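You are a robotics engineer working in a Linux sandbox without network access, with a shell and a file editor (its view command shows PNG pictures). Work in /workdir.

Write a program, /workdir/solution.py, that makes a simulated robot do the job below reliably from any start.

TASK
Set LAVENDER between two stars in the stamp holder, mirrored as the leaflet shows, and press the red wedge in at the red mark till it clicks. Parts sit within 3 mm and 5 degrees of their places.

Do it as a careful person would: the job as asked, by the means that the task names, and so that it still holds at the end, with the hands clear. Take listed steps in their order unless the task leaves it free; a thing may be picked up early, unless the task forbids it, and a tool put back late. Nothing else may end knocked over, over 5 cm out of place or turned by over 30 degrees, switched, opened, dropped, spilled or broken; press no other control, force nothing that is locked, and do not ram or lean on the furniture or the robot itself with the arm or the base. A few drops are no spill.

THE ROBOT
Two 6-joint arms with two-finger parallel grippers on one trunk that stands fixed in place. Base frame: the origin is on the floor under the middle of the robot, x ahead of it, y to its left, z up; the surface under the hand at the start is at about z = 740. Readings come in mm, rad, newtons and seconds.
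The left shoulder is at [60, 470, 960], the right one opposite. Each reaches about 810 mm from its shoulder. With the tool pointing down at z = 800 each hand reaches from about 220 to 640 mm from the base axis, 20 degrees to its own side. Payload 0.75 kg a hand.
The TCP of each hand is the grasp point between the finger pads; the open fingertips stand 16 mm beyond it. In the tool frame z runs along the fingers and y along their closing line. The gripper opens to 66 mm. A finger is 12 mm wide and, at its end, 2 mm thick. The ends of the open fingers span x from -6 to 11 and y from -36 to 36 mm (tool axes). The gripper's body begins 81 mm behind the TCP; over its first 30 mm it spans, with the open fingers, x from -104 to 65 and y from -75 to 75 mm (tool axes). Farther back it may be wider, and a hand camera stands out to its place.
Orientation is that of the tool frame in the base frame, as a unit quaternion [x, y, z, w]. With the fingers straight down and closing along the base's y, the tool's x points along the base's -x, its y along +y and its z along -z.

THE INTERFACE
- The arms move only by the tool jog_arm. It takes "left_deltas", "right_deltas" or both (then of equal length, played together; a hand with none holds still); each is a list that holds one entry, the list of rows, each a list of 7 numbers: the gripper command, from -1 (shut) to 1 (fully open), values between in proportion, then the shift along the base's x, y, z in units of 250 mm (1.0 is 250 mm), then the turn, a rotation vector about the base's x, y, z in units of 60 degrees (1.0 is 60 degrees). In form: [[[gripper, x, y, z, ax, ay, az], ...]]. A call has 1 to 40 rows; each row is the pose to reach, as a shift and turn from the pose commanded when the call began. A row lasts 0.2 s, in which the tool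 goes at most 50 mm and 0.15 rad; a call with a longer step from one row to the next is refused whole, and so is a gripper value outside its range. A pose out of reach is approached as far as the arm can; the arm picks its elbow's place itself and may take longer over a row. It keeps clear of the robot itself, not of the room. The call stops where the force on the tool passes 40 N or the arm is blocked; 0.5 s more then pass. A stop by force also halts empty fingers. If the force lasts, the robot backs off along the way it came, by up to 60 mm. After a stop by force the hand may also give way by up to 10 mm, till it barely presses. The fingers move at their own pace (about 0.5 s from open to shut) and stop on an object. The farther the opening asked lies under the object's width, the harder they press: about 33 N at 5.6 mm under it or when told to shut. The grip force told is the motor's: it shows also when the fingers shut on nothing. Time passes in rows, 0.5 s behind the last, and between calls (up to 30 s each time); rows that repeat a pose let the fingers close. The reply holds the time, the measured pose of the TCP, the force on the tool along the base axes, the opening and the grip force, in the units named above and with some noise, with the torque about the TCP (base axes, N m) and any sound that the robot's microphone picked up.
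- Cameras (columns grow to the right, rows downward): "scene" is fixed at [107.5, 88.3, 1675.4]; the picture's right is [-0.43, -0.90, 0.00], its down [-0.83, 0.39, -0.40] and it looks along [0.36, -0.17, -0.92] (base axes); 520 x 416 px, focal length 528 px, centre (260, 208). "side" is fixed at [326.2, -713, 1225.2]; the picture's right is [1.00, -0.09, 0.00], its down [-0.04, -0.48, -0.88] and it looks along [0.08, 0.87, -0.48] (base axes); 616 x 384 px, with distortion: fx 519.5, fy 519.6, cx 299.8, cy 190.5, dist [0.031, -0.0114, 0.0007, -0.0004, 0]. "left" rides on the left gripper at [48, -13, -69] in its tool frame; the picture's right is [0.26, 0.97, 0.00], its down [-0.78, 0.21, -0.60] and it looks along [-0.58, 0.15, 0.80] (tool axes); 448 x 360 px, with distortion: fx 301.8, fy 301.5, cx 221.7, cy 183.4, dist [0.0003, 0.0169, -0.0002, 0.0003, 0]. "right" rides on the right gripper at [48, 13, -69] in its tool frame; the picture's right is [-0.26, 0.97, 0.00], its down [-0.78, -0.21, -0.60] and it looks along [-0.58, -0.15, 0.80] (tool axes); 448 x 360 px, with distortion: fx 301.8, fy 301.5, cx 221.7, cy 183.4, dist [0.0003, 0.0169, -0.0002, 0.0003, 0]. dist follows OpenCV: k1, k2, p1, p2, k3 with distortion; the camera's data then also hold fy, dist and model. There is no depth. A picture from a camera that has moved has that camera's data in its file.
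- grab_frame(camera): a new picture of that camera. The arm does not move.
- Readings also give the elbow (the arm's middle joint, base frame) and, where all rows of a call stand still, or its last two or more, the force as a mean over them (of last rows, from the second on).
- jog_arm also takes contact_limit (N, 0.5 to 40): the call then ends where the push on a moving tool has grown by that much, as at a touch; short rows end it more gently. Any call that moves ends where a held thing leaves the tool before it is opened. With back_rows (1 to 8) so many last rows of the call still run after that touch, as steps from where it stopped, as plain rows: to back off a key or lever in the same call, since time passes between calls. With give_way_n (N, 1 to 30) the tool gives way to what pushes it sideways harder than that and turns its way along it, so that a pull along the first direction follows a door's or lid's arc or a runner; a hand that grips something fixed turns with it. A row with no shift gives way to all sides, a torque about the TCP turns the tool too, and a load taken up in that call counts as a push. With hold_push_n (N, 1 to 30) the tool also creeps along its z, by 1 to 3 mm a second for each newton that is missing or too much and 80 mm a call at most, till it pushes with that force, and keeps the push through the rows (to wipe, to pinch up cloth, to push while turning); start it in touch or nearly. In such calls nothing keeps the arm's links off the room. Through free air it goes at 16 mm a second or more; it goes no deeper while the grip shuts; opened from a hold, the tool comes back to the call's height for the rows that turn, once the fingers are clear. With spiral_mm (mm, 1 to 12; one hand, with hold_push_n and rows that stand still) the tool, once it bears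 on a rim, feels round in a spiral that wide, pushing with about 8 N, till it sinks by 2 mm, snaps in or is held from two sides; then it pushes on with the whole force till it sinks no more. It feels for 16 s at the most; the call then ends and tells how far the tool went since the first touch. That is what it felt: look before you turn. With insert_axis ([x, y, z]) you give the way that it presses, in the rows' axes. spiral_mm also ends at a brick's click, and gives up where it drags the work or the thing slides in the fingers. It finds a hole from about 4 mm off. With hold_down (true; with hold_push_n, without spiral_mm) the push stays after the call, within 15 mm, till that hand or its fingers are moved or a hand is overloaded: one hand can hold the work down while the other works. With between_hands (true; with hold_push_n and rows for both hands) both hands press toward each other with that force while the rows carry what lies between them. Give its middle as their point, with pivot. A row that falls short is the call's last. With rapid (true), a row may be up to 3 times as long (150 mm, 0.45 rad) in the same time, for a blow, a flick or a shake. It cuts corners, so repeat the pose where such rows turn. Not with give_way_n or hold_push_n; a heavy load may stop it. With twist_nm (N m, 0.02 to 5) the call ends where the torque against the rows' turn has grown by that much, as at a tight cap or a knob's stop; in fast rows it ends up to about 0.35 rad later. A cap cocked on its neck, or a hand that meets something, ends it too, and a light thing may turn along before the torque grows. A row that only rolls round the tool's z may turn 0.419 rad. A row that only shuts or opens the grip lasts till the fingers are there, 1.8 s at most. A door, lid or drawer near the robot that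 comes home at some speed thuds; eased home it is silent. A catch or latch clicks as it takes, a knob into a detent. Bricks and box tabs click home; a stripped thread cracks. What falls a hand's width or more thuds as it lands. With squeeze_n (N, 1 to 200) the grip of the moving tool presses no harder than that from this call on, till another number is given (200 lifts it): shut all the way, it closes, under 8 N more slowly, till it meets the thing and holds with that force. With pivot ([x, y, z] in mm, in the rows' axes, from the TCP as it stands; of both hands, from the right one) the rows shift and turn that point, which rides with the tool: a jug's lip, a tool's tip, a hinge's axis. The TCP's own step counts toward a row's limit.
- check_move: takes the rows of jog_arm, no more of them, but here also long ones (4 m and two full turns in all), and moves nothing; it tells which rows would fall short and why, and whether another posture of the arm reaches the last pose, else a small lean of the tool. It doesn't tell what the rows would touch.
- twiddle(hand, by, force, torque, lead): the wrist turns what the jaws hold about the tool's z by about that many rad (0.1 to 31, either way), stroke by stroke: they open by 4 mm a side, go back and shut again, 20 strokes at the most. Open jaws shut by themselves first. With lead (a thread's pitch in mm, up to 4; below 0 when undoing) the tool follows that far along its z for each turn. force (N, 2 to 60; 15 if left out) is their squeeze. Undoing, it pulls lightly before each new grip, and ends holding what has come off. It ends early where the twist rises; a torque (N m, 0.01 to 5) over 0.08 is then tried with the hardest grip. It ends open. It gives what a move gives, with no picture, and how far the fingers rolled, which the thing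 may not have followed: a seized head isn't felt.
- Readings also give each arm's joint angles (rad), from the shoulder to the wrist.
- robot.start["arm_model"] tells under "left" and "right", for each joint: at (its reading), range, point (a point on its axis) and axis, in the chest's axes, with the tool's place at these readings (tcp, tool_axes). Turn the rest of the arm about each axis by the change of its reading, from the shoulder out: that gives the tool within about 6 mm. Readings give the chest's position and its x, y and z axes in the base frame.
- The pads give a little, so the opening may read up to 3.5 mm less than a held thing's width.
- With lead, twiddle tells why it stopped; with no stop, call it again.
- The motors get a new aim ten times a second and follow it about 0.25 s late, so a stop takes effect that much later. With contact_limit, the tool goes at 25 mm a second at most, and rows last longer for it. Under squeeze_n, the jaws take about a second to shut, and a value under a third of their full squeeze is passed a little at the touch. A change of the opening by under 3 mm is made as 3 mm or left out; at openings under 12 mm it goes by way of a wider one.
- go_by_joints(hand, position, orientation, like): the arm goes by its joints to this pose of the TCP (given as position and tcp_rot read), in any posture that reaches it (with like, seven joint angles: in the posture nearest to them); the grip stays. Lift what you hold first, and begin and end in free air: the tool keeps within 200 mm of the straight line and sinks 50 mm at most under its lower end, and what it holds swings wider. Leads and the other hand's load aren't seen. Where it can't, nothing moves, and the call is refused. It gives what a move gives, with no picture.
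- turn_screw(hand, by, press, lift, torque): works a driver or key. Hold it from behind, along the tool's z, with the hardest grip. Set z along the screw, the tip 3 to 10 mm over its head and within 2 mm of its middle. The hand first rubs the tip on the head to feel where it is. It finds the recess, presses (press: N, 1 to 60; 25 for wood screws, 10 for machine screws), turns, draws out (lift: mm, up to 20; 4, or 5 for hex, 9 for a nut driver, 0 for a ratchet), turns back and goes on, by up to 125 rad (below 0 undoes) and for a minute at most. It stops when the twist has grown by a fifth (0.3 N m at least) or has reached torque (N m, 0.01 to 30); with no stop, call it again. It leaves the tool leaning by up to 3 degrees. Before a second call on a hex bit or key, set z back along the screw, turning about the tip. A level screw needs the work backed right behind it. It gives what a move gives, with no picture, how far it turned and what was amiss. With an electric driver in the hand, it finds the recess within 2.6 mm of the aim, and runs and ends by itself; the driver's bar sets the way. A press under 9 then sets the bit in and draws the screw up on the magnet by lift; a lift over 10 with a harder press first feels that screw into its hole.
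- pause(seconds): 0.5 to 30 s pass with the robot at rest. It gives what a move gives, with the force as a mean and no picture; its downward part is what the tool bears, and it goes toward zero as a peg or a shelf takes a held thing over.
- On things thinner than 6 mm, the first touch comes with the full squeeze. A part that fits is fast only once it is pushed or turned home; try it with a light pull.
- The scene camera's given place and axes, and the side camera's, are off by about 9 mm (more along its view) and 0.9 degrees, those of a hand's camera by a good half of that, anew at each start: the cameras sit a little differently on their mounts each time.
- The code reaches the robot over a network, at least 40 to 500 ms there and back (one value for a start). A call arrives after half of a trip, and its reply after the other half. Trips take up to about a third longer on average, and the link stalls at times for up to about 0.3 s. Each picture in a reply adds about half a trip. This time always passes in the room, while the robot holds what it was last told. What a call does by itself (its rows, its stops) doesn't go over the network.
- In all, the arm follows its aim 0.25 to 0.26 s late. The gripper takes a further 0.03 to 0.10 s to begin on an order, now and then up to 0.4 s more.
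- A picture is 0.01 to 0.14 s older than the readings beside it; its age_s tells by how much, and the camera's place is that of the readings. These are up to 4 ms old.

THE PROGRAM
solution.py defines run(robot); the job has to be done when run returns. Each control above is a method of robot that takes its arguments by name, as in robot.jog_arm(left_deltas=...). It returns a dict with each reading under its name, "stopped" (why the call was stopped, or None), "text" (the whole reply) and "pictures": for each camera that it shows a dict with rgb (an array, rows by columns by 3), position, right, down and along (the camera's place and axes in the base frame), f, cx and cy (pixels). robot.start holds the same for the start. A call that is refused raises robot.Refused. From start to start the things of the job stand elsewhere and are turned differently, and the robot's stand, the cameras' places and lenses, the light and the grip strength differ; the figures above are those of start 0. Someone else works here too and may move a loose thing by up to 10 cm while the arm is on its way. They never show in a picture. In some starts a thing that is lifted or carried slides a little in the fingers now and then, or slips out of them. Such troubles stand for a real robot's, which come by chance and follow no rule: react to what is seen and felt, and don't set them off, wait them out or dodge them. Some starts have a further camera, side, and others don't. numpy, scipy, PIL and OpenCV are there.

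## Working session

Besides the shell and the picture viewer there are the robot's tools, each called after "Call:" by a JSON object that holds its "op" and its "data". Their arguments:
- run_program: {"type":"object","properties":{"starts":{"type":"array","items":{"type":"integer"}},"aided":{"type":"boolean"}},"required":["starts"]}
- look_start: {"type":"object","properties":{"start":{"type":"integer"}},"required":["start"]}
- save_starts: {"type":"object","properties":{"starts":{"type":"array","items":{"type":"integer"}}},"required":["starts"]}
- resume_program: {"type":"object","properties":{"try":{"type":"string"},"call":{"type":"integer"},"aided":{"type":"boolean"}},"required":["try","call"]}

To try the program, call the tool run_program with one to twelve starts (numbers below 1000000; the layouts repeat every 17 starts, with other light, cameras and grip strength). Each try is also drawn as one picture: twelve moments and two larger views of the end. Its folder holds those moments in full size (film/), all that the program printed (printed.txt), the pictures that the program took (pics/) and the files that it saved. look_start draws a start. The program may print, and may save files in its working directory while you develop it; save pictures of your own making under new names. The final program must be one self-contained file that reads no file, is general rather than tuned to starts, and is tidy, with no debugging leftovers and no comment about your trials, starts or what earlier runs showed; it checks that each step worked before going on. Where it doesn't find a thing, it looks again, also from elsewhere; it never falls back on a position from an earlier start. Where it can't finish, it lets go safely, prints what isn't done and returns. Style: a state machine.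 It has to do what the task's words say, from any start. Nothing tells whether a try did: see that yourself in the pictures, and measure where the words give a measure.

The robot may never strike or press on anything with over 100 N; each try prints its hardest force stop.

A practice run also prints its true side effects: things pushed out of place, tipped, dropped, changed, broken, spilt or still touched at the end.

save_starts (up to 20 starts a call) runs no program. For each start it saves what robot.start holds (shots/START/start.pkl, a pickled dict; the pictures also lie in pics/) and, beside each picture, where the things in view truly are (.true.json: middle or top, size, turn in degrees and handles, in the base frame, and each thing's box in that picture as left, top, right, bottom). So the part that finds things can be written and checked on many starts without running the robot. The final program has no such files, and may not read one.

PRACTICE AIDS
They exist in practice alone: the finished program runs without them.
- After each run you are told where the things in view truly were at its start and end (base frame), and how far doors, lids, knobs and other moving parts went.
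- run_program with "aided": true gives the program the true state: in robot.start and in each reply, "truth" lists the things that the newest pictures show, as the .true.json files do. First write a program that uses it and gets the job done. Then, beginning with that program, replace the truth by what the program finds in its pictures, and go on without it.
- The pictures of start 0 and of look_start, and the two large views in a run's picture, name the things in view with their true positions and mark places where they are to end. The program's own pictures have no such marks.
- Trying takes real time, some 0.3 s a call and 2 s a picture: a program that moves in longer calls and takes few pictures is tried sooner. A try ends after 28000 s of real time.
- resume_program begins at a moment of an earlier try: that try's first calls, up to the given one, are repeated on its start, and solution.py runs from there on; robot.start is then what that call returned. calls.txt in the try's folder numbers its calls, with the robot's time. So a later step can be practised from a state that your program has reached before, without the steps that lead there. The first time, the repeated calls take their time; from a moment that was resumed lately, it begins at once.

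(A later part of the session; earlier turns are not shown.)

```bash
cd /workdir; cat src/p5_plan.py; cat src/harness.py
```

```text
# ---------------------------------------------------------------- planning

POINTING_DOWN = np.diag([-1.0, 1.0, -1.0])
GRASP_DEPTH = 8.0
PITCHES = (0, 12, -12, 22, -22, 30, -30, 36, -36, 45, -45, 52, -52)
SPARE_OPENING = 14.0
GRAB_OPENING = 50.0
HOVER = 38.0


class Grasp:
    """A hand and its tool's pose in the frame of the thing that it holds."""

    def __init__(self, arm, body, rest, quarter, pitch):
        half = abs(rest) @ body.half
        turn = rot_z(quarter * 90 * DEG) @ POINTING_DOWN @ rot_y(pitch * DEG)
        tip = np.array([0, 0, max(half[2] - GRASP_DEPTH, 0)])
        self.arm, self.pitch = arm, pitch
        self.tool = frame(rest.T) @ frame(turn, tip - turn @ PAD_MIDDLE)
        self.width = 2 * half[1 - quarter % 2]
        self.over_row = math.asin(self.tool[0, 2]) / DEG
        if body.material == WOOD and self.slot_cost() < math.inf:
            self.tool = shifted(self.tool, (max(self.over_row / 5, 2), 0, 0))

    def slot_cost(self):
        """How ill the grasp suits the slot.

        Fingers that lean over the row have to hold a block near its far side, and a low camera sees little.
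        """
        if abs(self.tool[1, 1]) < 0.9 or self.tool[2, 2] > 0 or not -53 < self.over_row < 37:
            return math.inf
        return (max(self.over_row - 12, 0) / 10) ** 2 + 2 * (self.pitch < 0)


def grasps_of(world, body, rests):
    return [Grasp(arm, body, rest, quarter, pitch)
            for arm in world.arms.values() for rest in rests for quarter in range(4) for pitch in PITCHES]


def hover_over(tool):
    """Where the tool waits and looks before it goes down to this pose."""
    way = np.array([0, 0, 1]) - tool[:3, 2]
    return shifted(tool, HOVER * way / way[2])


def effort(world, body, arm, tool, opening, spare=5.0):
    """How awkward it is to have the tool at this pose, with room for the hover; infinite where it can't be."""
    if tool[2, 2] > -0.52 - 0.01 * spare or abs(tool[2, 1]) > 0.1:
        return math.inf
    q = arm.reaches(tool, spare)
    if q is None or arm.reaches(hover_over(tool), spare) is None:
        return math.inf
    room = world.clearance(tool, opening, body) + 0.5 * (5 - spare)
    if room < 0.8:
        return math.inf
    stretch = norm(wrist_offset(arm.hand, tool))
    return ((math.acos(min(-tool[2, 2], 1)) / (30 * DEG)) ** 2 + max(0, stretch - 560) / 20 + 2 / room
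            + max(0, abs(q[5]) - 2.6) + max(0, 0.6 - q[4]) * 3)


def free_spots(world, body, count=5):
    """Places on the table with room round them, spread over what the arms reach."""
    places = grid(np.arange(310, 560, 20), np.arange(-420, 421, 20), (TABLE_Z + 13,))
    others = [other for other in world.bodies if other is not body]
    room = np.min([other.distances(places) for other in others] + [np.full(len(places), 70)], 0)
    spots = []
    for wish in ((350, 0), (360, 90), (360, -90), (390, 260), (390, -260))[:count]:
        scores = room - 0.25 * norm(places[:, :2] - wish, axis=1) - 1000 * (room < 30)
        for spot in spots:
            scores -= 1000 * (norm(places - spot, axis=1) < 45)
        spots.append(places[scores.argmax()])
    return spots


def table_poses(world, body, rests):
    return [body.resting(rot_z(yaw * DEG) @ rest, spot)
            for spot in free_spots(world, body) for rest in rests for yaw in range(0, 360, 30)]


def place_along_slot(index):
    """Where the middle of the row's next thing belongs when there are so many before it."""
    start = -SLOT_HALF_LENGTH + 2 * BLOCK_HALF[0] * index
    return start + BLOCK_HALF[0] if index < len(ROW) else (start + SLOT_HALF_LENGTH) / 2


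def seat_in_slot(body, x):
    return frame(position=(x, 0, HOLDER_HALF[2] - SLOT_DEPTH + body.half[2]))


def slot_goals(holder_pose, body, index):
    """A thing's place in the row and, at a cost, places from which the blocks after it can push it there."""
    return [(holder_pose @ seat_in_slot(body, place_along_slot(index) + 4 + short), short / 4)
            for short in (0, 12, 24, 36) if short <= 12 * max(0, len(ROW) - 3 - index)]


def slot_in_reach(world, holder_pose, spare):
    """Whether the arms could set the rest of the row with the holder in this pose."""
    block = Body(WOOD, (0, 0))
    grasps = [grasp for grasp in grasps_of(world, block, RESTS[:1]) if grasp.slot_cost() < math.inf]
    return all(any(grasp.arm.reaches(goal @ grasp.tool, spare) is not None
                   and world.room(apply(goal @ grasp.tool, GRIPPER_BODY), []) > 10
                   for goal, _ in slot_goals(holder_pose, block, index) for grasp in grasps)
               for index in range(len(world.row), len(ROW) + 1))


def plan_pull(world):
    """The hand, its tool's pose in the holder's frame and the least shift that brings the slot in reach; or None."""
    holder = world.holder
    outline = apply(holder.pose, grid(np.linspace(-1, 1, 22), (-1, 1), (0,)) * holder.half)
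    grips = [(arm, frame(turn, (x, 0, HOLDER_HALF[2] - 15) - turn @ PAD_MIDDLE), abs(x) / 40 + (pitch < 0))
             for arm in world.arms.values() for x in range(-90, 91, 30) for pitch in PITCHES for yaw in (0, math.pi)
             for turn in [rot_z(yaw) @ POINTING_DOWN @ rot_y(pitch * DEG)]]
    for shift in sorted(grid(range(-100, 1, 10), range(-100, 101, 20), (0,)), key=norm)[1:]:
        way = np.linspace(0 * shift, shift, 13)
        if (world.room(np.vstack([outline + step for step in way[2:]]), world.loose()) < 4
                or not slot_in_reach(world, shifted(holder.pose, shift), 14)):
            continue
        options = [(toll + max(effort(world, holder, arm, shifted(holder.pose @ grip, step), FULL_OPENING)
                               for step in way[::3]), arm, grip) for arm, grip, toll in grips]
        cost, arm, grip = min(options, key=lambda option: option[0])
        if cost < math.inf:
            return arm, grip, shift
    return None


class Move:
    """Take a thing with this grasp, as if it stood at one pose, and leave it in another."""

    def __init__(self, cost, body, grasp, source, target):
        self.cost, self.body, self.grasp, self.target = cost, body, grasp, target
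        self.taken_at = inv(body.pose) @ source @ grasp.tool


def like_turns(body):
    """The turns that leave a thing looking the same."""
    twofold = body.material == RED or body.letter in SAME_WHEN_TURNED
    return [frame(rot_z(math.pi * half_turns)) for half_turns in range(1 + twofold)]


def plan_move(world, body, places_in_slot, spare):
    """The next move of a thing towards a place in the slot, given as (pose, cost), else to stand it up; or None.

    It searches backwards from the goals through resting poses on the table.
    """
    goals = places_in_slot or [(pose, 0.0) for pose in table_poses(world, body, RESTS[:1])]
    grasps = grasps_of(world, body, RESTS[:1] if body.upright else RESTS)
    sources = [(nudged(body.pose @ turn, (0, 0, 0, 0, 0, slack * DEG)), abs(slack) / 5)
               for turn in like_turns(body) for slack in (0, 10, -10, 20, -20)]
    stages = [(pose, 5.0) for pose in table_poses(world, body, RESTS[:1] if body.upright else RESTS[:5])]
    poses, tolls = zip(*sources, *stages, *goals)
    keys = list(range(len(poses)))
    here, between, ends = ({key: tolls[key] for key in part} for part in (
        keys[:len(sources)], keys[len(sources):-len(goals)], keys[-len(goals):]))

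    @functools.cache
    def cost(key, grasp):
        return effort(world, body, grasp.arm, poses[key] @ grasp.tool, grasp.width + SPARE_OPENING, spare)

    def cheapest(grasp, places):
        return min(((cost(key, grasp) + toll, key) for key, toll in places.items()), default=(math.inf, None))

    handicaps = {grasp: grasp.slot_cost() if places_in_slot else 0.0 for grasp in grasps}
    best = None
    for _ in range(5):
        onward = {grasp: (leaving + handicap, target) for grasp, handicap in handicaps.items() if handicap < math.inf
                  for leaving, target in [cheapest(grasp, ends)] if leaving < math.inf}
        moves = [Move(taking + leaving, body, grasp, poses[source], poses[target])
                 for grasp, (leaving, target) in onward.items()
                 for taking, source in [cheapest(grasp, here)] if taking < math.inf]
        best = min(filter(None, [best, *moves]), key=lambda move: move.cost, default=None)
        if not onward or (best and best.cost < min(leaving for leaving, _ in onward.values()) + 8):
            break
        ends = {key: total for key, toll in between.items()
                for total in [toll + min(cost(key, grasp) + leaving for grasp, (leaving, _) in onward.items())]
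                if total < math.inf}
        handicaps = dict.fromkeys(grasps, 0.0)
    return best


def plan_press(world, body, top):
    """The hand and the tool's pose, counted from the top of a thing, with a fingertip's corner on it; or None."""
    options = []
    for arm, yaw, pitch in itertools.product(world.arms.values(), range(0, 360, 15), PITCHES[1:-2]):
        turn = rot_z(yaw * DEG) @ POINTING_DOWN @ rot_y(pitch * DEG)
        tool = frame(turn, top - turn @ (PAD_MIDDLE - (math.copysign(4, pitch), 0, 0)))
        cost = min(effort(world, body, arm, tool, 0.0, 12), effort(world, body, arm, tool, 0.0, 3) + 10)
        options.append((cost + 0.5 * (pitch < 0), arm, shifted(tool, -top)))
    cost, arm, tool = min(options, key=lambda option: option[0])
    return (arm, tool) if cost < math.inf else None


def plan_hold(world, blob):
    """Where and at which yaws to grab a blob; a long one may be two things, and is taken across its end."""
    outline = blob.view.on_plane(blob.hull, RIM_Z + 10 if world.on_holder(blob) else TABLE_Z + 16)[:, :2]
    middle, sides, angle = cv2.minAreaRect(outline.astype(np.float32))
    yaw = (angle + 90 * (sides[1] > sides[0])) * DEG
    yaws = [math.atan2(*world.holder.pose[1::-1, 0]), yaw] if world.on_holder(blob) else [yaw]
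    along = rot_z(yaws[0])[:2, 0]
    length = np.ptp(outline @ along)
    if length > 30:
        return middle + along * (length / 2 - 7), (yaws[0], yaws[0] + math.pi)
    return middle, [yaw + quarter * 90 * DEG for yaw in yaws for quarter in range(4)]


def plan_grab(world, body, yaws):
    """The hand and the tool's pose to grab a thing of unknown pose as low as can be, at one of these yaws; or None."""
    others, options = world.everything(), []
    for arm, yaw, pitch in itertools.product(world.arms.values(), yaws, PITCHES[:-2]):
        turn = rot_z(yaw) @ POINTING_DOWN @ rot_y(pitch * DEG)
        tool = frame(turn, (*body.position[:2], TABLE_Z + 6) - turn @ PAD_MIDDLE)
        if arm.reaches(raised(tool, 30), 5) is None:
            continue
        swept = np.vstack([finger_points(opening) for opening in (GRAB_OPENING, 40.0, 30.0, 20.0)])
        height = next((z for z in np.arange(0, 50, 1.5) if world.room(apply(raised(tool, z), swept), others) > 1), None)
        if height is not None:
            tool = raised(tool, height)
            options.append((effort(world, body, arm, tool, GRAB_OPENING) + height / 3, arm, tool))
    cost, arm, tool = min(options, key=lambda option: option[0], default=(math.inf, None, None))
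    return (arm, tool) if cost < math.inf else None


def plan_view(world, arm, point, distance, seen_from, axis=None):
    """A tool pose whose camera shows this point, from above or along an axis, and from a new side; or None."""
    bearing = math.atan2(*(point - SHOULDER[arm.hand])[1::-1])
    sight = arm.mount[:3, :3] @ (0, -0.25, 0.97)
    options = []
    for pitch, swing in itertools.product((20, 10, -5, -20, -35, -50), (0, 45, -45, 90, -90, 135, -135)):
        turn = rot_z(bearing + swing * DEG) @ POINTING_DOWN @ rot_y(pitch * DEG)
        side = -turn @ sight
        worth = min(side[2], 0.96) if axis is None else min(abs(side @ axis), 0.7)
        worth -= abs(swing) / 1500 + sum(0.3 * math.exp(20 * (side @ earlier - 1)) for earlier in seen_from)
        options.append((worth, side, frame(turn, point + distance * side - turn @ arm.mount[:3, 3])))
    for _, side, tool in sorted(options, key=lambda option: -option[0]):
        if side[2] > 0.4 and arm.reaches(tool, 8) is not None and world.clearance(tool, FULL_OPENING) > 25:
            seen_from.append(side)
            return tool
    return None


def lifted(arm, q, height, back):
    """The joint angles with the tool so much higher and nearer to the shoulder."""
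    tool = raised(forward(arm.hand, q), height)
    wrist = wrist_offset(arm.hand, tool)
    back += max(0, norm(wrist) - REACH + 5)
    return inverse(arm.hand, shifted(tool, -back * wrist * (1, 1, 0) / norm(wrist[:2])))


def plan_route(world, arm, goal):
    """Joint angles to pass through on the way to a goal, clear of everything known."""
    held = world.held if world.held and world.held.arm is arm else None
    others = [body for body in world.everything() if body is not held]

    def room(q):
        tool = true_tool(arm.hand, q, arm.errors)
        load = world.room(apply(tool @ held.seat, CORNERS * held.half), others) if held else math.inf
        return min(world.clearance(tool, round(arm.width)), load)

    def least_room(path):
        least = math.inf
        for a, b in zip([arm.joints] + path, path):
            steps = math.ceil(abs(b - a) @ (20, 20, 15, 7, 8, 5)) + 1
            least = min(least, *map(room, np.linspace(a, b, steps + 1)[1:]))
        return least

    enough = min(22.0, room(arm.joints) - 1, room(goal) - 1)
    near = abs(goal - arm.joints).max() < 0.25
    routes = []
    for height, back in ((0, 0), (30, 0), (65, 0), (65, 110), (130, 0), (130, 150), (230, 150))[0 if near else 1:]:
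        path = [lifted(arm, q, height, back) for q in (arm.joints, goal) if height] + [goal]
        if back:
            path = [lifted(arm, arm.joints, 40, 0), *path[:2], lifted(arm, goal, 40, 0), goal]
        routes.append((least_room(path), path))
        if routes[-1][0] >= enough:
            break
    return max(routes, key=lambda route: route[0])[1]


def parking(hand, loaded=False):
    """The joint angles of an arm out of the way; with a load it stays low over the table."""
    side = np.sign(SHOULDER[hand][1])
    if loaded:
        return inverse(hand, frame(POINTING_DOWN, (340, 400 * side, TABLE_Z + 85)))
    return np.array([50 * DEG * side, -0.33, 1.95, 0.0, 1.5, 0.0])




# ======== dev harness
import pickle, traceback, time as _time
np.set_printoptions(precision=2, suppress=True, linewidth=200)
_LOGF = open('dev.txt', 'w')
_SNAP = {}
def dbg(*a):
    print(*a, file=_LOGF, flush=True)
class _Rec:
    def __init__(s, r):
        s._r = r; s.start = r.start; s.Refused = r.Refused; s.log = [('start', {}, s._strip(r.start))]; s.truth = {}
    def _strip(s, o):
        o = dict(o)
        if o.get('pictures'):
            o['pictures'] = {c: dict(p, rgb=cv2.imencode('.png', p['rgb'])[1]) for c, p in o['pictures'].items()}
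        return o
    def __getattr__(s, n):
        f = getattr(s._r, n)
        def g(**k):
            o = f(**k)
            s.log.append((n, k, s._strip(o)))
            if o.get('truth'): s.truth = o['truth']
            if n != 'grab_frame':
                extra = [l for l in o['text'].split('\n') if any(w in l.lower() for w in ('reach', 'sound', 'click', 'thud', 'heard', 'left the', 'slip'))]
                if o['stopped'] or extra: dbg('   !! call', len(s.log) - 1, o['stopped'], extra)
            return o
        return g
def _snap(w):
    import copy
    def body(b): return copy.deepcopy({k: (v.hand if k == 'arm' and v else v) for k, v in b.__dict__.items() if k != 'shape'})
    w.everything()
    return dict(bodies=[body(b) for b in w.bodies], row=[body(b) for b in w.row], held=body(w.held) if w.held else None,
                errors=w.errors.copy(), covariance=w.covariance.astype(np.float64).copy(), leaflet=w.leaflet, last=dict(w.last_posture),
                mounts={h: a.mount for h, a in w.arms.items()})
_look, _scan = World.look, World.scan
def _yaw(p): return math.degrees(math.atan2(p[1, 0], p[0, 0]))
def _dlook(self, arm):
    e0 = arm.errors.copy(); s0 = _snap(self)
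    v = _look(self, arm)
    d = step_between(true_tool(arm.hand, arm.joints, e0), arm.tool())
    n = len(self.robot.log) - 1
    _SNAP[n] = (s0, _snap(self), v.pose)
    dbg('  look', n, arm.hand, 'corr', d[:3].round(1), (d[3:] / DEG).round(1), 'sup', ' '.join(f"{b.letter or ['','?','H','W'][b.material]}{s:.1f}" for b, s in v.supports.items()),
        'n', len(self.bodies))
    return v
def _dscan(self):
    s0 = _snap(self)
    v = _scan(self)
    n = len(self.robot.log) - 1
    _SNAP[n] = (s0, _snap(self), None if v is None else v.pose)
    dbg('  scan', n, 'n', len(s0['bodies']), '->', len(self.bodies))
    return v
World.look, World.scan = _dlook, _dscan
def show(w):
    dbg('MAP', ' '.join(f"{b.letter or ['', '?', 'H', 'W'][b.material]}({b.position[0]:.0f},{b.position[1]:.0f}{'' if b.upright else ',lying' if b.posed else ',unposed'}{',%.2f' % b.certainty if b.material != BROWN else ''})" for b in w.bodies))
def rel(w, body):
    w.everything()
    L = inv(w.holder.pose) @ body.pose
    s = step_between(np.eye(4), L)
    bottom = apply(L, (0, 0, -body.half[2])) - (0, 0, 17)
    return f"bottom {bottom.round(1)} turn {(s[3:] / DEG).round(1)} F {body.arm.reply[body.arm.hand + '_wrist_force']}"
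def restore(robot, snap):
    """a World from a snapshot"""
    w = World(robot)
    def body(d):
        b = Body(d['material'], (0, 0)); b.__dict__.update(d)
        if b.arm: b.arm = w.arms[b.arm]
        return b
    w.bodies, w.row, w.held = [body(d) for d in snap['bodies']], [body(d) for d in snap['row']], snap['held'] and body(snap['held'])
    w.errors[:], w.covariance, w.leaflet, w.last_posture = snap['errors'], snap['covariance'].copy(), snap['leaflet'], dict(snap['last'])
    w.holder = next((b for b in w.bodies if b.material == BROWN), None)
    for h, a in w.arms.items(): a.mount, a.mount_known = snap['mounts'][h], True
    return w
_run = run
def run(robot):
    r = _Rec(robot)
    try:
        _run(r)
    except Exception:
        traceback.print_exc(); dbg(traceback.format_exc())
    finally:
        pickle.dump(r.log, open('log.pkl', 'wb')); pickle.dump(_SNAP, open('snap.pkl', 'wb'))
```

```bash
cd /workdir; cat hd.py; echo ------; cat hm.py; echo ------; cat wi.py; echo -----; cat hv.py; echo ----; cat wz.py; echo ----; cat rep.py; echo ---; cat devlib.py; ls runs | tail -25
```

```text
"""hd.py RUNS: drift of the seat over one carry, re-measured"""
import sys,re
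runs=sys.argv[1:]
sys.argv=['x','017_start0']
exec(open('/workdir/see.py').read())
def dbg(*a): pass
rows=[]
for run in sorted(sum((glob.glob('/workdir/runs/'+a+'*') for a in runs),[])):
    log=pickle.load(open(run+'/log.pkl','rb')); snap=pickle.load(open(run+'/snap.pkl','rb'))
    groups=[]; prev=False
    for n,(a,b,_) in sorted(snap.items()):
        h=bool(a['held'] and a['held']['posed'] and log[n][1]['camera']==a['held']['arm'])
        if h and not prev: groups.append([])
        if h: groups[-1].append(n)
        if log[n][1]['camera']!='scene': prev=h
    for g in groups:
        if os.environ.get('WEDGE') and snap[g[0]][0]['held']['material']!=RED: continue
        first=seat=snap[g[0]][0]['held']['seat']; out=[]; extra={}
        for n in g[:3]:
            w,v=state(n,'before'); w.held.seat=seat; w.held.__dict__.update(extra or dict(gripped=first)); w.measure_held(v); seat=w.held.seat; extra=dict(gripped=w.held.gripped)
            st=step_between(first,seat); sight=first[:3,3]-w.held.arm.mount[:3,3]; sight[1]=0; sight/=norm(sight)
            out.append((st[:3]@sight,st[:3]@np.cross((0,1,0),sight),st[4]/DEG))
        ang=math.acos(-(first[:3,2]@sight))/DEG*np.sign(np.cross(first[:3,2],sight)[1])
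        rows.append((w.held.material,ang,*out[-1]))
        if w.held.material==RED: print(run.split('/')[-1],g[0],round(ang),np.round(out,1).tolist(),flush=True)
rows=np.array(rows)
for m in (WOOD,RED):
  for lo,hi in ((-180,-35),(-35,-15),(-15,15),(15,35),(35,180)):
    r=rows[(rows[:,0]==m)&(rows[:,1]>=lo)&(rows[:,1]<hi)]
    if len(r): print(m,lo,hi,len(r),'median',np.median(r[:,2:],0),'p10',np.percentile(r[:,2:],10,0),'p90',np.percentile(r[:,2:],90,0))
------
"""hm.py RUNS: rerun measure_held"""
import sys,time
runs=sys.argv[1:]
sys.argv=['x','017_start0']
exec(open('/workdir/see.py').read())
last=[]
def dbg(*a): last[:]=a
stats=[]
for run in sorted(sum((glob.glob('/workdir/runs/'+a+'*') for a in runs),[])):
    log=pickle.load(open(run+'/log.pkl','rb')); snap=pickle.load(open(run+'/snap.pkl','rb'))
    for n,(a,b,_) in snap.items():
        if a['held'] and a['held']['posed'] and log[n][1]['camera']==a['held']['arm']:
            w,v=state(n,'before'); s0=w.held.seat.copy(); t=time.time(); w.measure_held(v); t=time.time()-t
            st=step_between(s0,w.held.seat); stats.append([*last[2],*last[4],t])
            if last[4][2]>0.75 or last[4][0]<1.25: print(run.split('/')[-1]+':%d'%n,w.held.letter,*last[1:],st[:3].round(1),(st[3:]/DEG).round(1),flush=True)
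stats=np.array(stats); print(len(stats),np.percentile(stats,[5,25,50,95],axis=0))
------
"""wi.py RUNS: wedge insertions"""
import sys,re
runs=sys.argv[1:]
sys.argv=['x','017_start0']
exec(open('/workdir/see.py').read())
for run in sorted(sum((glob.glob('/workdir/runs/'+a+'*') for a in runs),[])):
    L=open(run+'/dev.txt').read().split('\n')
    log=pickle.load(open(run+'/log.pkl','rb')); snap=pickle.load(open(run+'/snap.pkl','rb'))
    for i,l in enumerate(L):
        if l.startswith('   in '):
            k=[int(x.split()[1]) for x in L[:i] if x.startswith('  look')][-1]
            w=restore(Mock(k),snap[k][1]); b=w.held
            if b.material!=RED: continue
            S=inv(b.seat); tips=apply(S,finger_points(0.0))+(0,0,17)
            over=math.asin(S[0,2])/DEG
            T=w.arms[b.arm.hand]
            print(run.split('/')[-1],k,b.arm.hand,'over',round(over),'camx',S[0,0].round(1),'pad',(apply(S,PAD_MIDDLE)+(0,0,17)).round(1),'star',w.row[-1].seat[0,3].round(1),'|',L[i-1].split('turn')[0][8:],l.split('turn')[0][10:],l.split(',')[-1])
-----
"""hv.py RUN:call ... [redo]: zoom on held thing, before (top) and after (bottom)"""
import sys
items=[a.split(':') for a in sys.argv[1:] if ':' in a]; flags=[a for a in sys.argv[1:] if ':' not in a]
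sys.argv=['x',items[0][0]]
exec(open('/workdir/see.py').read())
ims=[]
for r,n in items:
  n=int(n); run=glob.glob('/workdir/runs/'+r)[0]; log=pickle.load(open(run+'/log.pkl','rb')); snap=pickle.load(open(run+'/snap.pkl','rb'))
  for mode in ('before','redo' if 'redo' in flags else None):
    w,v=state(n,mode)
    b=w.held; w.everything()
    print(r,n,mode,b.seat[:3,3],(math.atan2(b.seat[0,2],-b.seat[2,2])/DEG))
    base=cv2.resize(v.rgb[...,::-1].astype(np.uint8),None,fx=3,fy=3,interpolation=cv2.INTER_CUBIC)
    if mode=='before': c=(v.project(b.position)*3).astype(int)
    P,_,_,_=b.edge_points(v)
    for p in v.project(apply(b.pose,P)): cv2.circle(base,tuple((p*3+1).astype(int)),1,(255,255,0),-1)
    im=base[c[1]-190:c[1]+190,c[0]-190:c[0]+190].copy(); cv2.putText(im,f'{r} {n}',(5,18),0,.55,(255,255,255),1); ims.append(im)
cv2.imwrite('/workdir/v/a.png',np.vstack([np.hstack(ims[0::2]),np.hstack(ims[1::2])]))
----
"""wz.py RUN:call ...: zoom on the row's last thing"""
import sys
items=[a.split(':') for a in sys.argv[1:] if ':' in a]
sys.argv=['x',items[0][0]]
exec(open('/workdir/see.py').read())
ims=[]
for r,n in items:
    n=int(n); run=glob.glob('/workdir/runs/'+r)[0]; log=pickle.load(open(run+'/log.pkl','rb')); snap=pickle.load(open(run+'/snap.pkl','rb'))
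    w,v=state(n); w.everything(); b=w.row[-1]; k=max(2,round(7/v.scale(b.position)))
    base=cv2.resize(v.rgb[...,::-1].astype(np.uint8),None,fx=k,fy=k,interpolation=cv2.INTER_CUBIC)
    c=(v.project(b.position)*k).astype(int)+200
    P,_,_,_=b.edge_points(v)
    for p in v.project(apply(b.pose,P)): cv2.circle(base,tuple(((p+.5)*k).astype(int)),1,(255,255,0),-1)
    base=np.pad(base,((200,200),(200,200),(0,0)))
    im=base[c[1]-190:c[1]+190,c[0]-190:c[0]+190].copy(); cv2.putText(im,f'{r} {n}',(5,18),0,.55,(255,255,255),1); ims.append(im)
while len(ims)%3: ims.append(ims[0]*0)
cv2.imwrite('/workdir/v/a.png',np.vstack([np.hstack(ims[i:i+3]) for i in range(0,len(ims),3)]))
----
"""rep.py RUNGLOB: short report of runs"""
import sys,glob,re
for d in sorted(glob.glob('/workdir/runs/'+sys.argv[1]+'*')):
    try: L=open(d+'/dev.txt').read().split('\n')
    except Exception: continue
    st=[l.split()[1:] for l in L if l.startswith('STATE')]
    short={'PREPARE':'','SURVEY':'v','CHOOSE':'','SEARCH':'S','PULL':'U','PICK':'p','FISH':'F','CARRY':'','SET_DOWN':'d','INSERT':'i','INSPECT':'N','PRESS':'P','RECOVER':'R','FINISH':'.'}
    print(d.split('/')[-1],''.join(short[s[0]] for s in st),st[-1][1],'SNAP' if any('snap' in l for l in L) else 'nosnap',open(d+'/printed.txt').read().strip()[:150])
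    n=0
    for i,l in enumerate(L):
        if l.startswith('STATE'): n=l.split()[2]
        if l.startswith('SETBACK'):
            t=l
            if 'Traceback' in l:
                j=i+1
                while L[j].startswith(' '): j+=1
                t=' | '.join(x.strip() for x in L[j-3:j+1])
            print('     ',n,t[:230])
        elif '!!' in l and 'snap' not in l: print('     ',l.strip()[:200])
---
import numpy as np, pickle, math, time
from scipy.spatial.transform import Rotation as Rot
def down(yaw_deg, pitch_deg=0):
    # yaw 0: tool x along -x
    R0=np.array([[-1,0,0],[0,1,0],[0,0,-1.]])
    return Rot.from_euler('z',yaw_deg,degrees=True).as_matrix()@R0@Rot.from_euler('y',pitch_deg,degrees=True).as_matrix()
class Dev:
    verbose=False
    def __init__(s,robot):
        s.r=robot; s.last=robot.start; s.log=[('start',{},robot.start)]; s.grip={'left':1.,'right':1.}
    def call(s,name,**k):
        t=time.time()
        o=getattr(s.r,name)(**k)
        s.log.append((name,k,o))
        if 'left_position' in o: s.last=o
        return o
    def pose(s,h):
        return np.array(s.last[h+'_position'],float),Rot.from_quat(s.last[h+'_tcp_rot']).as_matrix()
    def jog(s,h,dp,dr=(0,0,0),grip=None,speed=30,hold=1,**k):
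        dp=np.array(dp,float);dr=np.array(dr,float)
        if grip is not None: s.grip[h]=grip
        n=int(max(1,math.ceil(np.linalg.norm(dp)/speed),math.ceil(np.linalg.norm(dr)/0.14)))
        rows=[[s.grip[h]]+list(dp*min(1,(i+1)/n)/250)+list(dr*min(1,(i+1)/n)/(math.pi/3)) for i in range(n+hold)]
        return s.call('jog_arm',**{h+'_deltas':[[[float(x) for x in r] for r in rows]]},**k)
    def goto(s,h,p,R,it=2,**k):
        for i in range(it):
            p0,R0=s.pose(h)
            o=s.jog(h,np.array(p)-p0,Rot.from_matrix(R@R0.T).as_rotvec(),**k)
            p1,R1=s.pose(h)
            print('goto',h,np.round(p,1),'err',np.round(p1-p,1),np.round(np.degrees(Rot.from_matrix(R1@R.T).as_rotvec()),2),'F',o[h+'_wrist_force'],o['stopped'],'t',o['clock'],list(o.get('pictures',{})))
        return o
    def pic(s,c): return s.call('grab_frame',camera=c)
    def save(s): pickle.dump(s.log,open('log.pkl','wb'))
SH={'left':np.array([60,470,960.]),'right':np.array([60,-470,960.])}
def Rz(a): c,s=np.cos(a),np.sin(a); return np.array([[c,-s,0],[s,c,0],[0,0,1.]])
def Ry(a): c,s=np.cos(a),np.sin(a); return np.array([[c,0,s],[0,1.,0],[-s,0,c]])
def Rx(a): c,s=np.cos(a),np.sin(a); return np.array([[1.,0,0],[0,c,-s],[0,s,c]])
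def ik(h,p,R):
    w=np.array(p)-199.75*R[:,2]-SH[h]
    a0=math.atan2(w[1],w[0]); r=math.hypot(w[0],w[1]); D=math.hypot(r,w[2])
    L1=math.hypot(59.55,300);L2=300;off=math.atan2(59.55,300)
    c=(D*D-L1*L1-L2*L2)/(2*L1*L2)
    if c>1: return None,D
    e=math.acos(c)
    q1=math.atan2(r,w[2])-math.atan2(L2*math.sin(e),L1+L2*math.cos(e))-off
    q3=e+off
    M=(Rz(a0)@Ry(q1+q3)).T@R
    q5=math.acos(np.clip(M[2,2],-1,1)); a4=math.atan2(M[1,2],M[0,2]); a6=math.atan2(M[2,1],-M[2,0])
    return np.array([a0,q1,q3,a4,q5,a6]),D
def fk(h,q):
    R1=Rz(q[0])@Ry(q[1]); R2=R1@Ry(q[2]); R=R2@Rz(q[3])@Ry(q[4])@Rz(q[5])
    return SH[h]+R1@[59.55,0,300]+R2@[0,0,300.]+199.75*R[:,2],R
def getq(o,h):
    q=np.array(o[h+'_joint angles'])[[0,1,3,4,5,6]]
    return q*([-1,1,1,-1,1,-1] if h=='left' else 1)
def jgo(d,h,p,R,grip=None,hold=2):
    # joint-space interpolation
    q1,D=ik(h,p,R); assert q1 is not None and abs(q1[5])<3.0,(D,q1)
    q0=getq(d.last,h); p0,R0=d.pose(h); pf,Rf=fk(h,q0)
    if grip is not None: d.grip[h]=grip
    for n in range(1,39):
        P=[fk(h,q0+(q1-q0)*i/n) for i in range(n+1)]
        if all(np.linalg.norm(a[0]-b[0])<40 and Rot.from_matrix(a[1]@b[1].T).magnitude()<0.135 for a,b in zip(P,P[1:])): break
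    rows=[]
    for i,(pp,RR) in enumerate(P[1:]+[P[-1]]*hold):
        s=min(1,(i+1)/n); pp=pf+(np.array(p)-pf)*s
        rows.append([d.grip[h]]+[float(x) for x in list((pp-pf)/250)+list(Rot.from_matrix(RR@Rf.T).as_rotvec()/(math.pi/3))])
    o=d.call('jog_arm',**{h+'_deltas':[rows]})
    p1,R1=d.pose(h)
    if d.verbose: print('jgo',h,np.round(p),'D',round(D),'err',np.round(p1-p,1),'dq',np.round(np.degrees(getq(o,h)-q1),2),o['stopped'],[l for l in o['text'].split('\n') if 'reach' in l])
    return o
019_start2
019_start26
019_start3
019_start4
019_start6
020_start19
020_start22
020_start24
020_start25
020_start27
020_start31
020_start33
020_start6
021_start102
021_start103
021_start104
021_start105
021_start106
021_start107
021_start108
021_start109
021_start110
021_start111
021_start112
021_start113
```

```bash
cd /workdir; cp -r src src_old021; WEDGE=1 python hd.py 020 021 2>&1 | tail -60
```

```text
020_start19 456 -23 [[5.1, -2.7, -0.0], [5.0, -2.4, 0.6]]
020_start19 477 -3 [[0.5, 0.1, -0.2], [-0.2, 0.2, -0.1], [-0.1, 0.2, -0.2]]
020_start22 480 74 [[3.8, -0.6, 6.3], [0.7, -0.9, -1.5]]
020_start22 503 4 [[0.5, -0.0, 0.2], [0.6, 0.0, 0.3], [0.8, -0.0, 0.1]]
020_start24 477 -22 [[1.6, -1.3, -0.1], [1.4, -1.3, -0.7], [1.3, -1.3, -0.4]]
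020_start25 362 -90 [[0.8, 0.2, 0.9], [0.7, 0.2, 0.0]]
020_start25 386 -22 [[0.2, -0.7, -0.0], [-0.6, -0.6, -0.4], [-0.9, -0.6, -0.2]]
020_start27 472 120 [[0.4, 0.6, 0.6], [0.6, 0.6, 0.6]]
020_start27 492 77 [[-0.1, -0.2, 1.1], [-1.2, -0.4, -0.8]]
020_start27 514 16 [[1.7, 0.4, 0.5], [1.8, 0.4, 0.8], [1.9, 0.6, 1.7]]
020_start31 385 -90 [[0.5, 0.6, 0.2], [0.7, 0.7, -0.3]]
020_start31 409 -22 [[0.1, -0.7, -0.1], [0.4, -0.7, -0.6], [0.6, -0.6, -0.2]]
020_start33 471 75 [[0.2, -0.2, 0.4], [0.4, -0.3, -0.9]]
020_start33 493 5 [[0.8, -0.1, 0.1], [0.8, -0.2, 0.2], [0.8, -0.2, 0.3]]
020_start6 450 70 [[0.9, 2.2, 0.7], [1.1, 2.2, 0.9]]
020_start6 474 13 [[0.8, 0.1, 0.4], [0.9, 0.1, 0.8], [1.1, 0.3, -0.3]]
021_start102 457 -62 [[0.9, -1.0, -0.8], [1.1, -1.0, 0.1]]
021_start102 477 -21 [[0.1, -1.1, 0.3], [0.1, -1.1, -0.1], [-0.6, -1.3, -0.8]]
021_start103 400 -22 [[0.5, -0.4, -0.3], [0.3, -0.4, -0.6], [0.3, -0.5, -1.3]]
021_start104 480 -25 [[6.5, -3.7, -0.6], [6.4, -3.3, -0.8]]
021_start104 501 -3 [[0.2, 0.8, 0.1], [0.2, 0.9, 0.4], [0.2, 1.0, 0.4]]
021_start105 639 -19 [[0.5, -0.5, -0.4], [-0.8, -0.3, -0.4], [-0.9, -0.1, 0.4]]
021_start106 505 -20 [[3.6, -2.0, -0.3], [3.8, -1.9, -0.4]]
021_start106 529 7 [[1.2, 0.1, 0.5], [1.9, 0.1, 0.9], [1.9, 0.1, 0.9]]
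021_start107 544 71 [[0.1, 0.6, 0.4], [-0.2, 0.6, -0.8]]
021_start107 566 2 [[-0.4, -0.1, 0.0], [-0.6, -0.1, -0.0], [-0.6, -0.1, -0.0]]
021_start108 449 68 [[-0.1, 2.6, 0.3], [0.4, 2.5, 0.1]]
021_start108 473 14 [[1.3, -0.3, 0.6], [1.4, -0.3, 1.2], [1.1, -0.2, 1.5]]
021_start109 475 -25 [[1.9, -2.7, -1.1], [2.1, -2.7, -1.6], [2.2, -2.8, -1.8]]
021_start110 360 -90 [[0.7, -0.0, 0.8], [1.0, 0.1, -0.0]]
021_start110 384 -23 [[-0.6, -0.7, 0.0], [-0.7, -0.6, -0.3], [-1.1, -0.6, 0.0]]
021_start111 505 -90 [[1.0, -0.2, 0.2], [1.1, -0.2, 0.3]]
021_start111 525 -23 [[-0.8, -0.4, 0.1], [-0.6, -0.4, -0.3], [-0.3, -0.3, -0.2]]
021_start112 464 117 [[1.0, -0.1, 0.6], [1.4, -0.1, 0.8]]
021_start112 484 75 [[0.6, -0.2, 1.2], [0.8, -0.3, -0.3]]
021_start112 506 15 [[1.8, 0.0, 0.3], [1.5, 0.1, 0.5], [2.8, 0.7, 3.8]]
021_start113 512 7 [[1.3, 2.2, 0.8], [2.0, 2.3, 1.1], [2.2, 2.3, 1.3]]
021_start113 566 17 [[2.5, 0.1, 0.5], [2.8, 0.2, 0.8], [2.6, 0.2, 0.7]]
3 -180 -35 5 median [0.96 0.06 0.01] p10 [ 0.71 -0.67 -0.17] p90 [1.09 0.51 0.23]
3 -35 -15 12 median [ 0.41 -0.95 -0.31] p10 [-0.94 -2.74 -1.22] p90 [ 4.92 -0.33  0.39]
3 -15 15 10 median [0.96 0.16 0.34] p10 [-0.16 -0.21 -0.18] p90 [2.28 1.11 1.73]
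3 15 35 2 median [2.29 0.39 1.2 ] p10 [2.01 0.24 0.82] p90 [2.56 0.53 1.57]
3 35 180 9 median [ 0.62 -0.1  -0.33] p10 [-0.37 -0.48 -1.  ] p90 [1.16 2.23 0.84]
```

```bash
cd /workdir; cat see.py; python wi.py 020 021
```

```text
"""see.py RUN calls... [labels|redo|raw|before]: overlays of the map after these looks -> v/a.png. redo: rerun the look with the present code"""
import sys,pickle,os,cv2,numpy as np,glob,copy
run=glob.glob('/workdir/runs/'+sys.argv[1])[0]; draw=[int(a) for a in sys.argv[2:] if a.isdigit()]
log=pickle.load(open(run+'/log.pkl','rb'))
snap=pickle.load(open(run+'/snap.pkl','rb')) if os.path.exists(run+'/snap.pkl') else {}
os.makedirs('/tmp/rp',exist_ok=True); os.chdir('/tmp/rp')
if os.path.exists('/workdir/v/a.png'): os.remove('/workdir/v/a.png')
exec(compile(open('/workdir/solution.py').read(),'/workdir/solution.py','exec'))
dbg=print
def un(o):
    o=dict(o)
    if o.get('pictures'): o['pictures']={c:dict(p,rgb=cv2.imdecode(p['rgb'],1)) for c,p in o['pictures'].items()}
    return o
class Mock:
    class Refused(Exception): pass
    def __init__(s,n):
        s.n=n; s.log=[0]*(n+1); k=n-1
        while log[k][0]=='grab_frame': k-=1
        s.start=un(log[k][2])
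    def pause(s,**k): return s.start
    def grab_frame(s,**k): return un(log[s.n][2])
PAL=np.array([[80,160,80],[120,210,240],[30,70,130],[0,0,255],[40,40,40],[255,255,255]],np.uint8)
def picture(w,v,n,sc=1.5):
    base=PAL[v.labels] if 'labels' in sys.argv else v.rgb[...,::-1].astype(np.uint8)
    im=cv2.resize(base,None,fx=sc,fy=sc,interpolation=cv2.INTER_CUBIC)
    f=lambda p:tuple(int(x) for x in np.clip((p+0.5)*sc-0.5,-5000,5000)*16)
    for b in w.everything() if w else ():
        P,_,_,o=b.edge_points(v)
        if not len(P): continue
        W=apply(b.pose,P)
        for other in w.everything():
            if other is not b and len(W): W=W[~other.hides(v.eye,W)]
        if len(W):
            for p in v.project(W[v.local(W)[:,2]>15]): cv2.circle(im,f(p),9,(255,255,0) if b.posed else (255,0,255),-1,cv2.LINE_AA,4)
        if v.local(b.position)[2]>20 and b not in w.row: cv2.putText(im,b.letter or '',tuple(x//16+14 for x in f(v.project(b.position))),0,.5,(0,0,255),1)
    for c in cv2.findContours(v.covered,cv2.RETR_EXTERNAL,cv2.CHAIN_APPROX_SIMPLE)[0]: cv2.polylines(im,[(c*sc).astype(np.int32)],True,(0,255,255),1)
    cv2.putText(im,str(n),(5,20),0,.7,(255,255,255),2)
    return cv2.resize(im,(672,540))
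def state(n,mode=None):
    cam=log[n][1]['camera']; r=Mock(n)
    if n not in snap or 'raw' in sys.argv: return None,View(r.grab_frame()['pictures'][cam])
    redo='redo' in sys.argv or mode=='redo'
    w=restore(r,copy.deepcopy(snap[n][0 if redo or 'before' in sys.argv or mode=='before' else 1]))
    if redo: v=w.scan() if cam=='scene' else w.look(w.arms[cam])
    elif cam=='scene':
        v=View(r.grab_frame()['pictures'][cam])
        if snap[n][2] is not None: v.pose=snap[n][2]
    else: v=w.arms[cam].picture()
    return w,v
if draw:
    ims=[]
    for n in draw:
        w,v=state(n)
        if os.environ.get('X'): exec(open('/workdir/'+os.environ['X']).read())
        ims.append(picture(w,v,n))
    c=3 if len(ims)>4 or len(ims)==3 else 2 if len(ims)>1 else 1
    while len(ims)%c: ims.append(ims[0]*0)
    out=np.vstack([np.hstack(ims[i:i+c]) for i in range(0,len(ims),c)])
    if c==3: out=cv2.resize(out,None,fx=0.75,fy=0.75,interpolation=cv2.INTER_AREA)
    cv2.imwrite('/workdir/v/a.png',out)
020_start19 483 right over -30 camx -0.9 pad [ 0.9 -0.  25.5] star 65.2 | bottom [79.  -0.9 -0.9]   bottom [ 79.9  -0.1 -11.4]   1.9]
020_start22 509 left over 22 camx 0.9 pad [-0.6  0.1 25.5] star 64.8 | bottom [78.8 -1.2 -0.7]   bottom [ 79.2  -0.8 -11.4]   0.2]
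020_start24 484 right over -52 camx -0.6 pad [-0.2  0.  27.7] star 66.0 | bottom [80.3 -2.2 -1.6]   bottom [ 80.3  -1.6 -12.2]   2.3]
020_start25 393 right over -52 camx -0.6 pad [-1.1  0.1 25.4] star 65.8 | bottom [82.2 -0.8 -2.1]   bottom [ 81.7  -0.2 -12.5]   3.1]
020_start27 520 left over 10 camx 1.0 pad [-0.7  0.  26.2] star 65.8 | bottom [79.1 -2.1 -0.2]   bottom [ 78.7  -1.  -11.2]   0.6]
020_start31 416 right over -52 camx -0.6 pad [-0.9  0.1 26.7] star 65.0 | bottom [79.6 -0.5 -0.6]   bottom [ 79.6   0.3 -11.4]   3.9]
020_start33 499 left over 21 camx 0.9 pad [ 0.9 -0.1 27.7] star 65.2 | bottom [78.9 -0.9 -0.7]   bottom [ 79.1  -0.7 -10.8]   1.3]
020_start6 481 left over 13 camx 1.0 pad [-0.2 -0.1 25.4] star 65.2 | bottom [79.2 -0.6 -1. ]   bottom [79.8 -0.2 -9.5]   1.6]
021_start102 484 right over -53 camx -0.6 pad [-1.   0.  24.8] star 66.8 | bottom [81.8 -0.9 -0.2]   bottom [ 81.1  -0.1 -11. ]   2.5]
021_start103 407 left over -53 camx -0.6 pad [-0.7 -0.3 27.6] star 65.2 | bottom [79.2  1.2 -0.3]   bottom [ 79.9   1.1 -13. ]   2.0]
021_start104 507 right over -30 camx -0.9 pad [-0.3 -0.  25.4] star 66.5 | bottom [80.4 -1.  -1.1]   bottom [ 80.4  -0.1 -10.7]   2.0]
021_start105 646 right over -53 camx -0.6 pad [-1.3  0.8 24.5] star 66.2 | bottom [80.3 -2.2 -0.5]   bottom [ 80.5  -1.2 -11.3]   1.5]
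021_start106 535 left over 21 camx 0.9 pad [ 0.7 -0.4 28. ] star 65.2 | bottom [80.  -2.8 -0.9]   bottom [83.2 -1.  -3.5]   3.9]
021_start107 572 left over 22 camx 0.9 pad [-0.1  0.  26. ] star 66.0 | bottom [78.6 -0.8 -0.4]   bottom [ 80.3  -0.9 -11.6]   0.9]
021_start108 480 left over 8 camx 1.0 pad [-0.1 -0.2 28. ] star 65.5 | bottom [79.5 -1.3 -1.6]   bottom [ 80.4  -0.9 -11.3]   0.0]
021_start109 482 right over -54 camx -0.6 pad [-0.7  0.1 27.7] star 65.8 | bottom [82.4 -1.1 -0.6]   bottom [ 81.6  -0.5 -12.8]   2.3]
021_start110 391 right over -52 camx -0.6 pad [-1.2  0.1 24.6] star 65.2 | bottom [82.2  0.1 -1. ]   bottom [ 81.7   0.3 -11.1]   2.1]
021_start111 532 right over -52 camx -0.6 pad [ 0.2  0.1 27.7] star 65.8 | bottom [79.8 -2.7 -0.8]   bottom [ 80.6  -0.2 -11.1]   2.2]
021_start112 512 left over 8 camx 1.0 pad [ 1.3 -0.1 28.7] star 66.2 | bottom [79.9 -1.8 -1.1]   bottom [ 80.1  -1.1 -11.2]   1.5]
021_start113 520 left over 21 camx 0.9 pad [-2.1  0.5 28.1] star 66.5 | bottom [81.   2.2 -0.5]   bottom [85.1  0.4 -3.1]   6.5]
021_start113 531 left over 22 camx 0.9 pad [-2.   0.5 28. ] star 66.5 | bottom [80.   2.2 -0.3]   bottom [85.2 -0.  -2.8]   7.7]
021_start113 573 left over 11 camx 1.0 pad [ 2.2 -0.2 28. ] star 64.0 | bottom [80.9  2.4 -0.2]   bottom [82.9  2.4 -2.4]   8.0]
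021_start113 584 left over 11 camx 1.0 pad [ 2.3 -0.1 28.2] star 64.0 | bottom [79.8  1.1 -0.8]   bottom [ 79.1   0.8 -11.5]   0.9]
```

```bash
cd /workdir; python hv.py 021_start106:529 021_start108:473 021_start113:566 021_start112:506 021_start107:566
```

```text
021_start106 529 before [-2.28  0.   24.21] 22.0
021_start106 529 None [-2.85 -0.21 25.37] 21.511065312223096
021_start108 473 before [ 0.61  0.   25.02] 12.0
021_start108 473 None [-0.18 -0.39 26.1 ] 11.406681308600684
021_start113 566 before [-1.71 -0.   23.84] 12.0
021_start113 566 None [-2.8  -0.19 26.1 ] 11.514153335611322
021_start112 506 before [-0.84 -0.   24.51] 12.0
021_start112 506 None [-1.59 -0.09 26.18] 11.673521929825506
021_start107 566 before [-1.96 -0.   24.99] 22.0
021_start107 566 None [-1.83 -0.   24.58] 22.027666298459945
```

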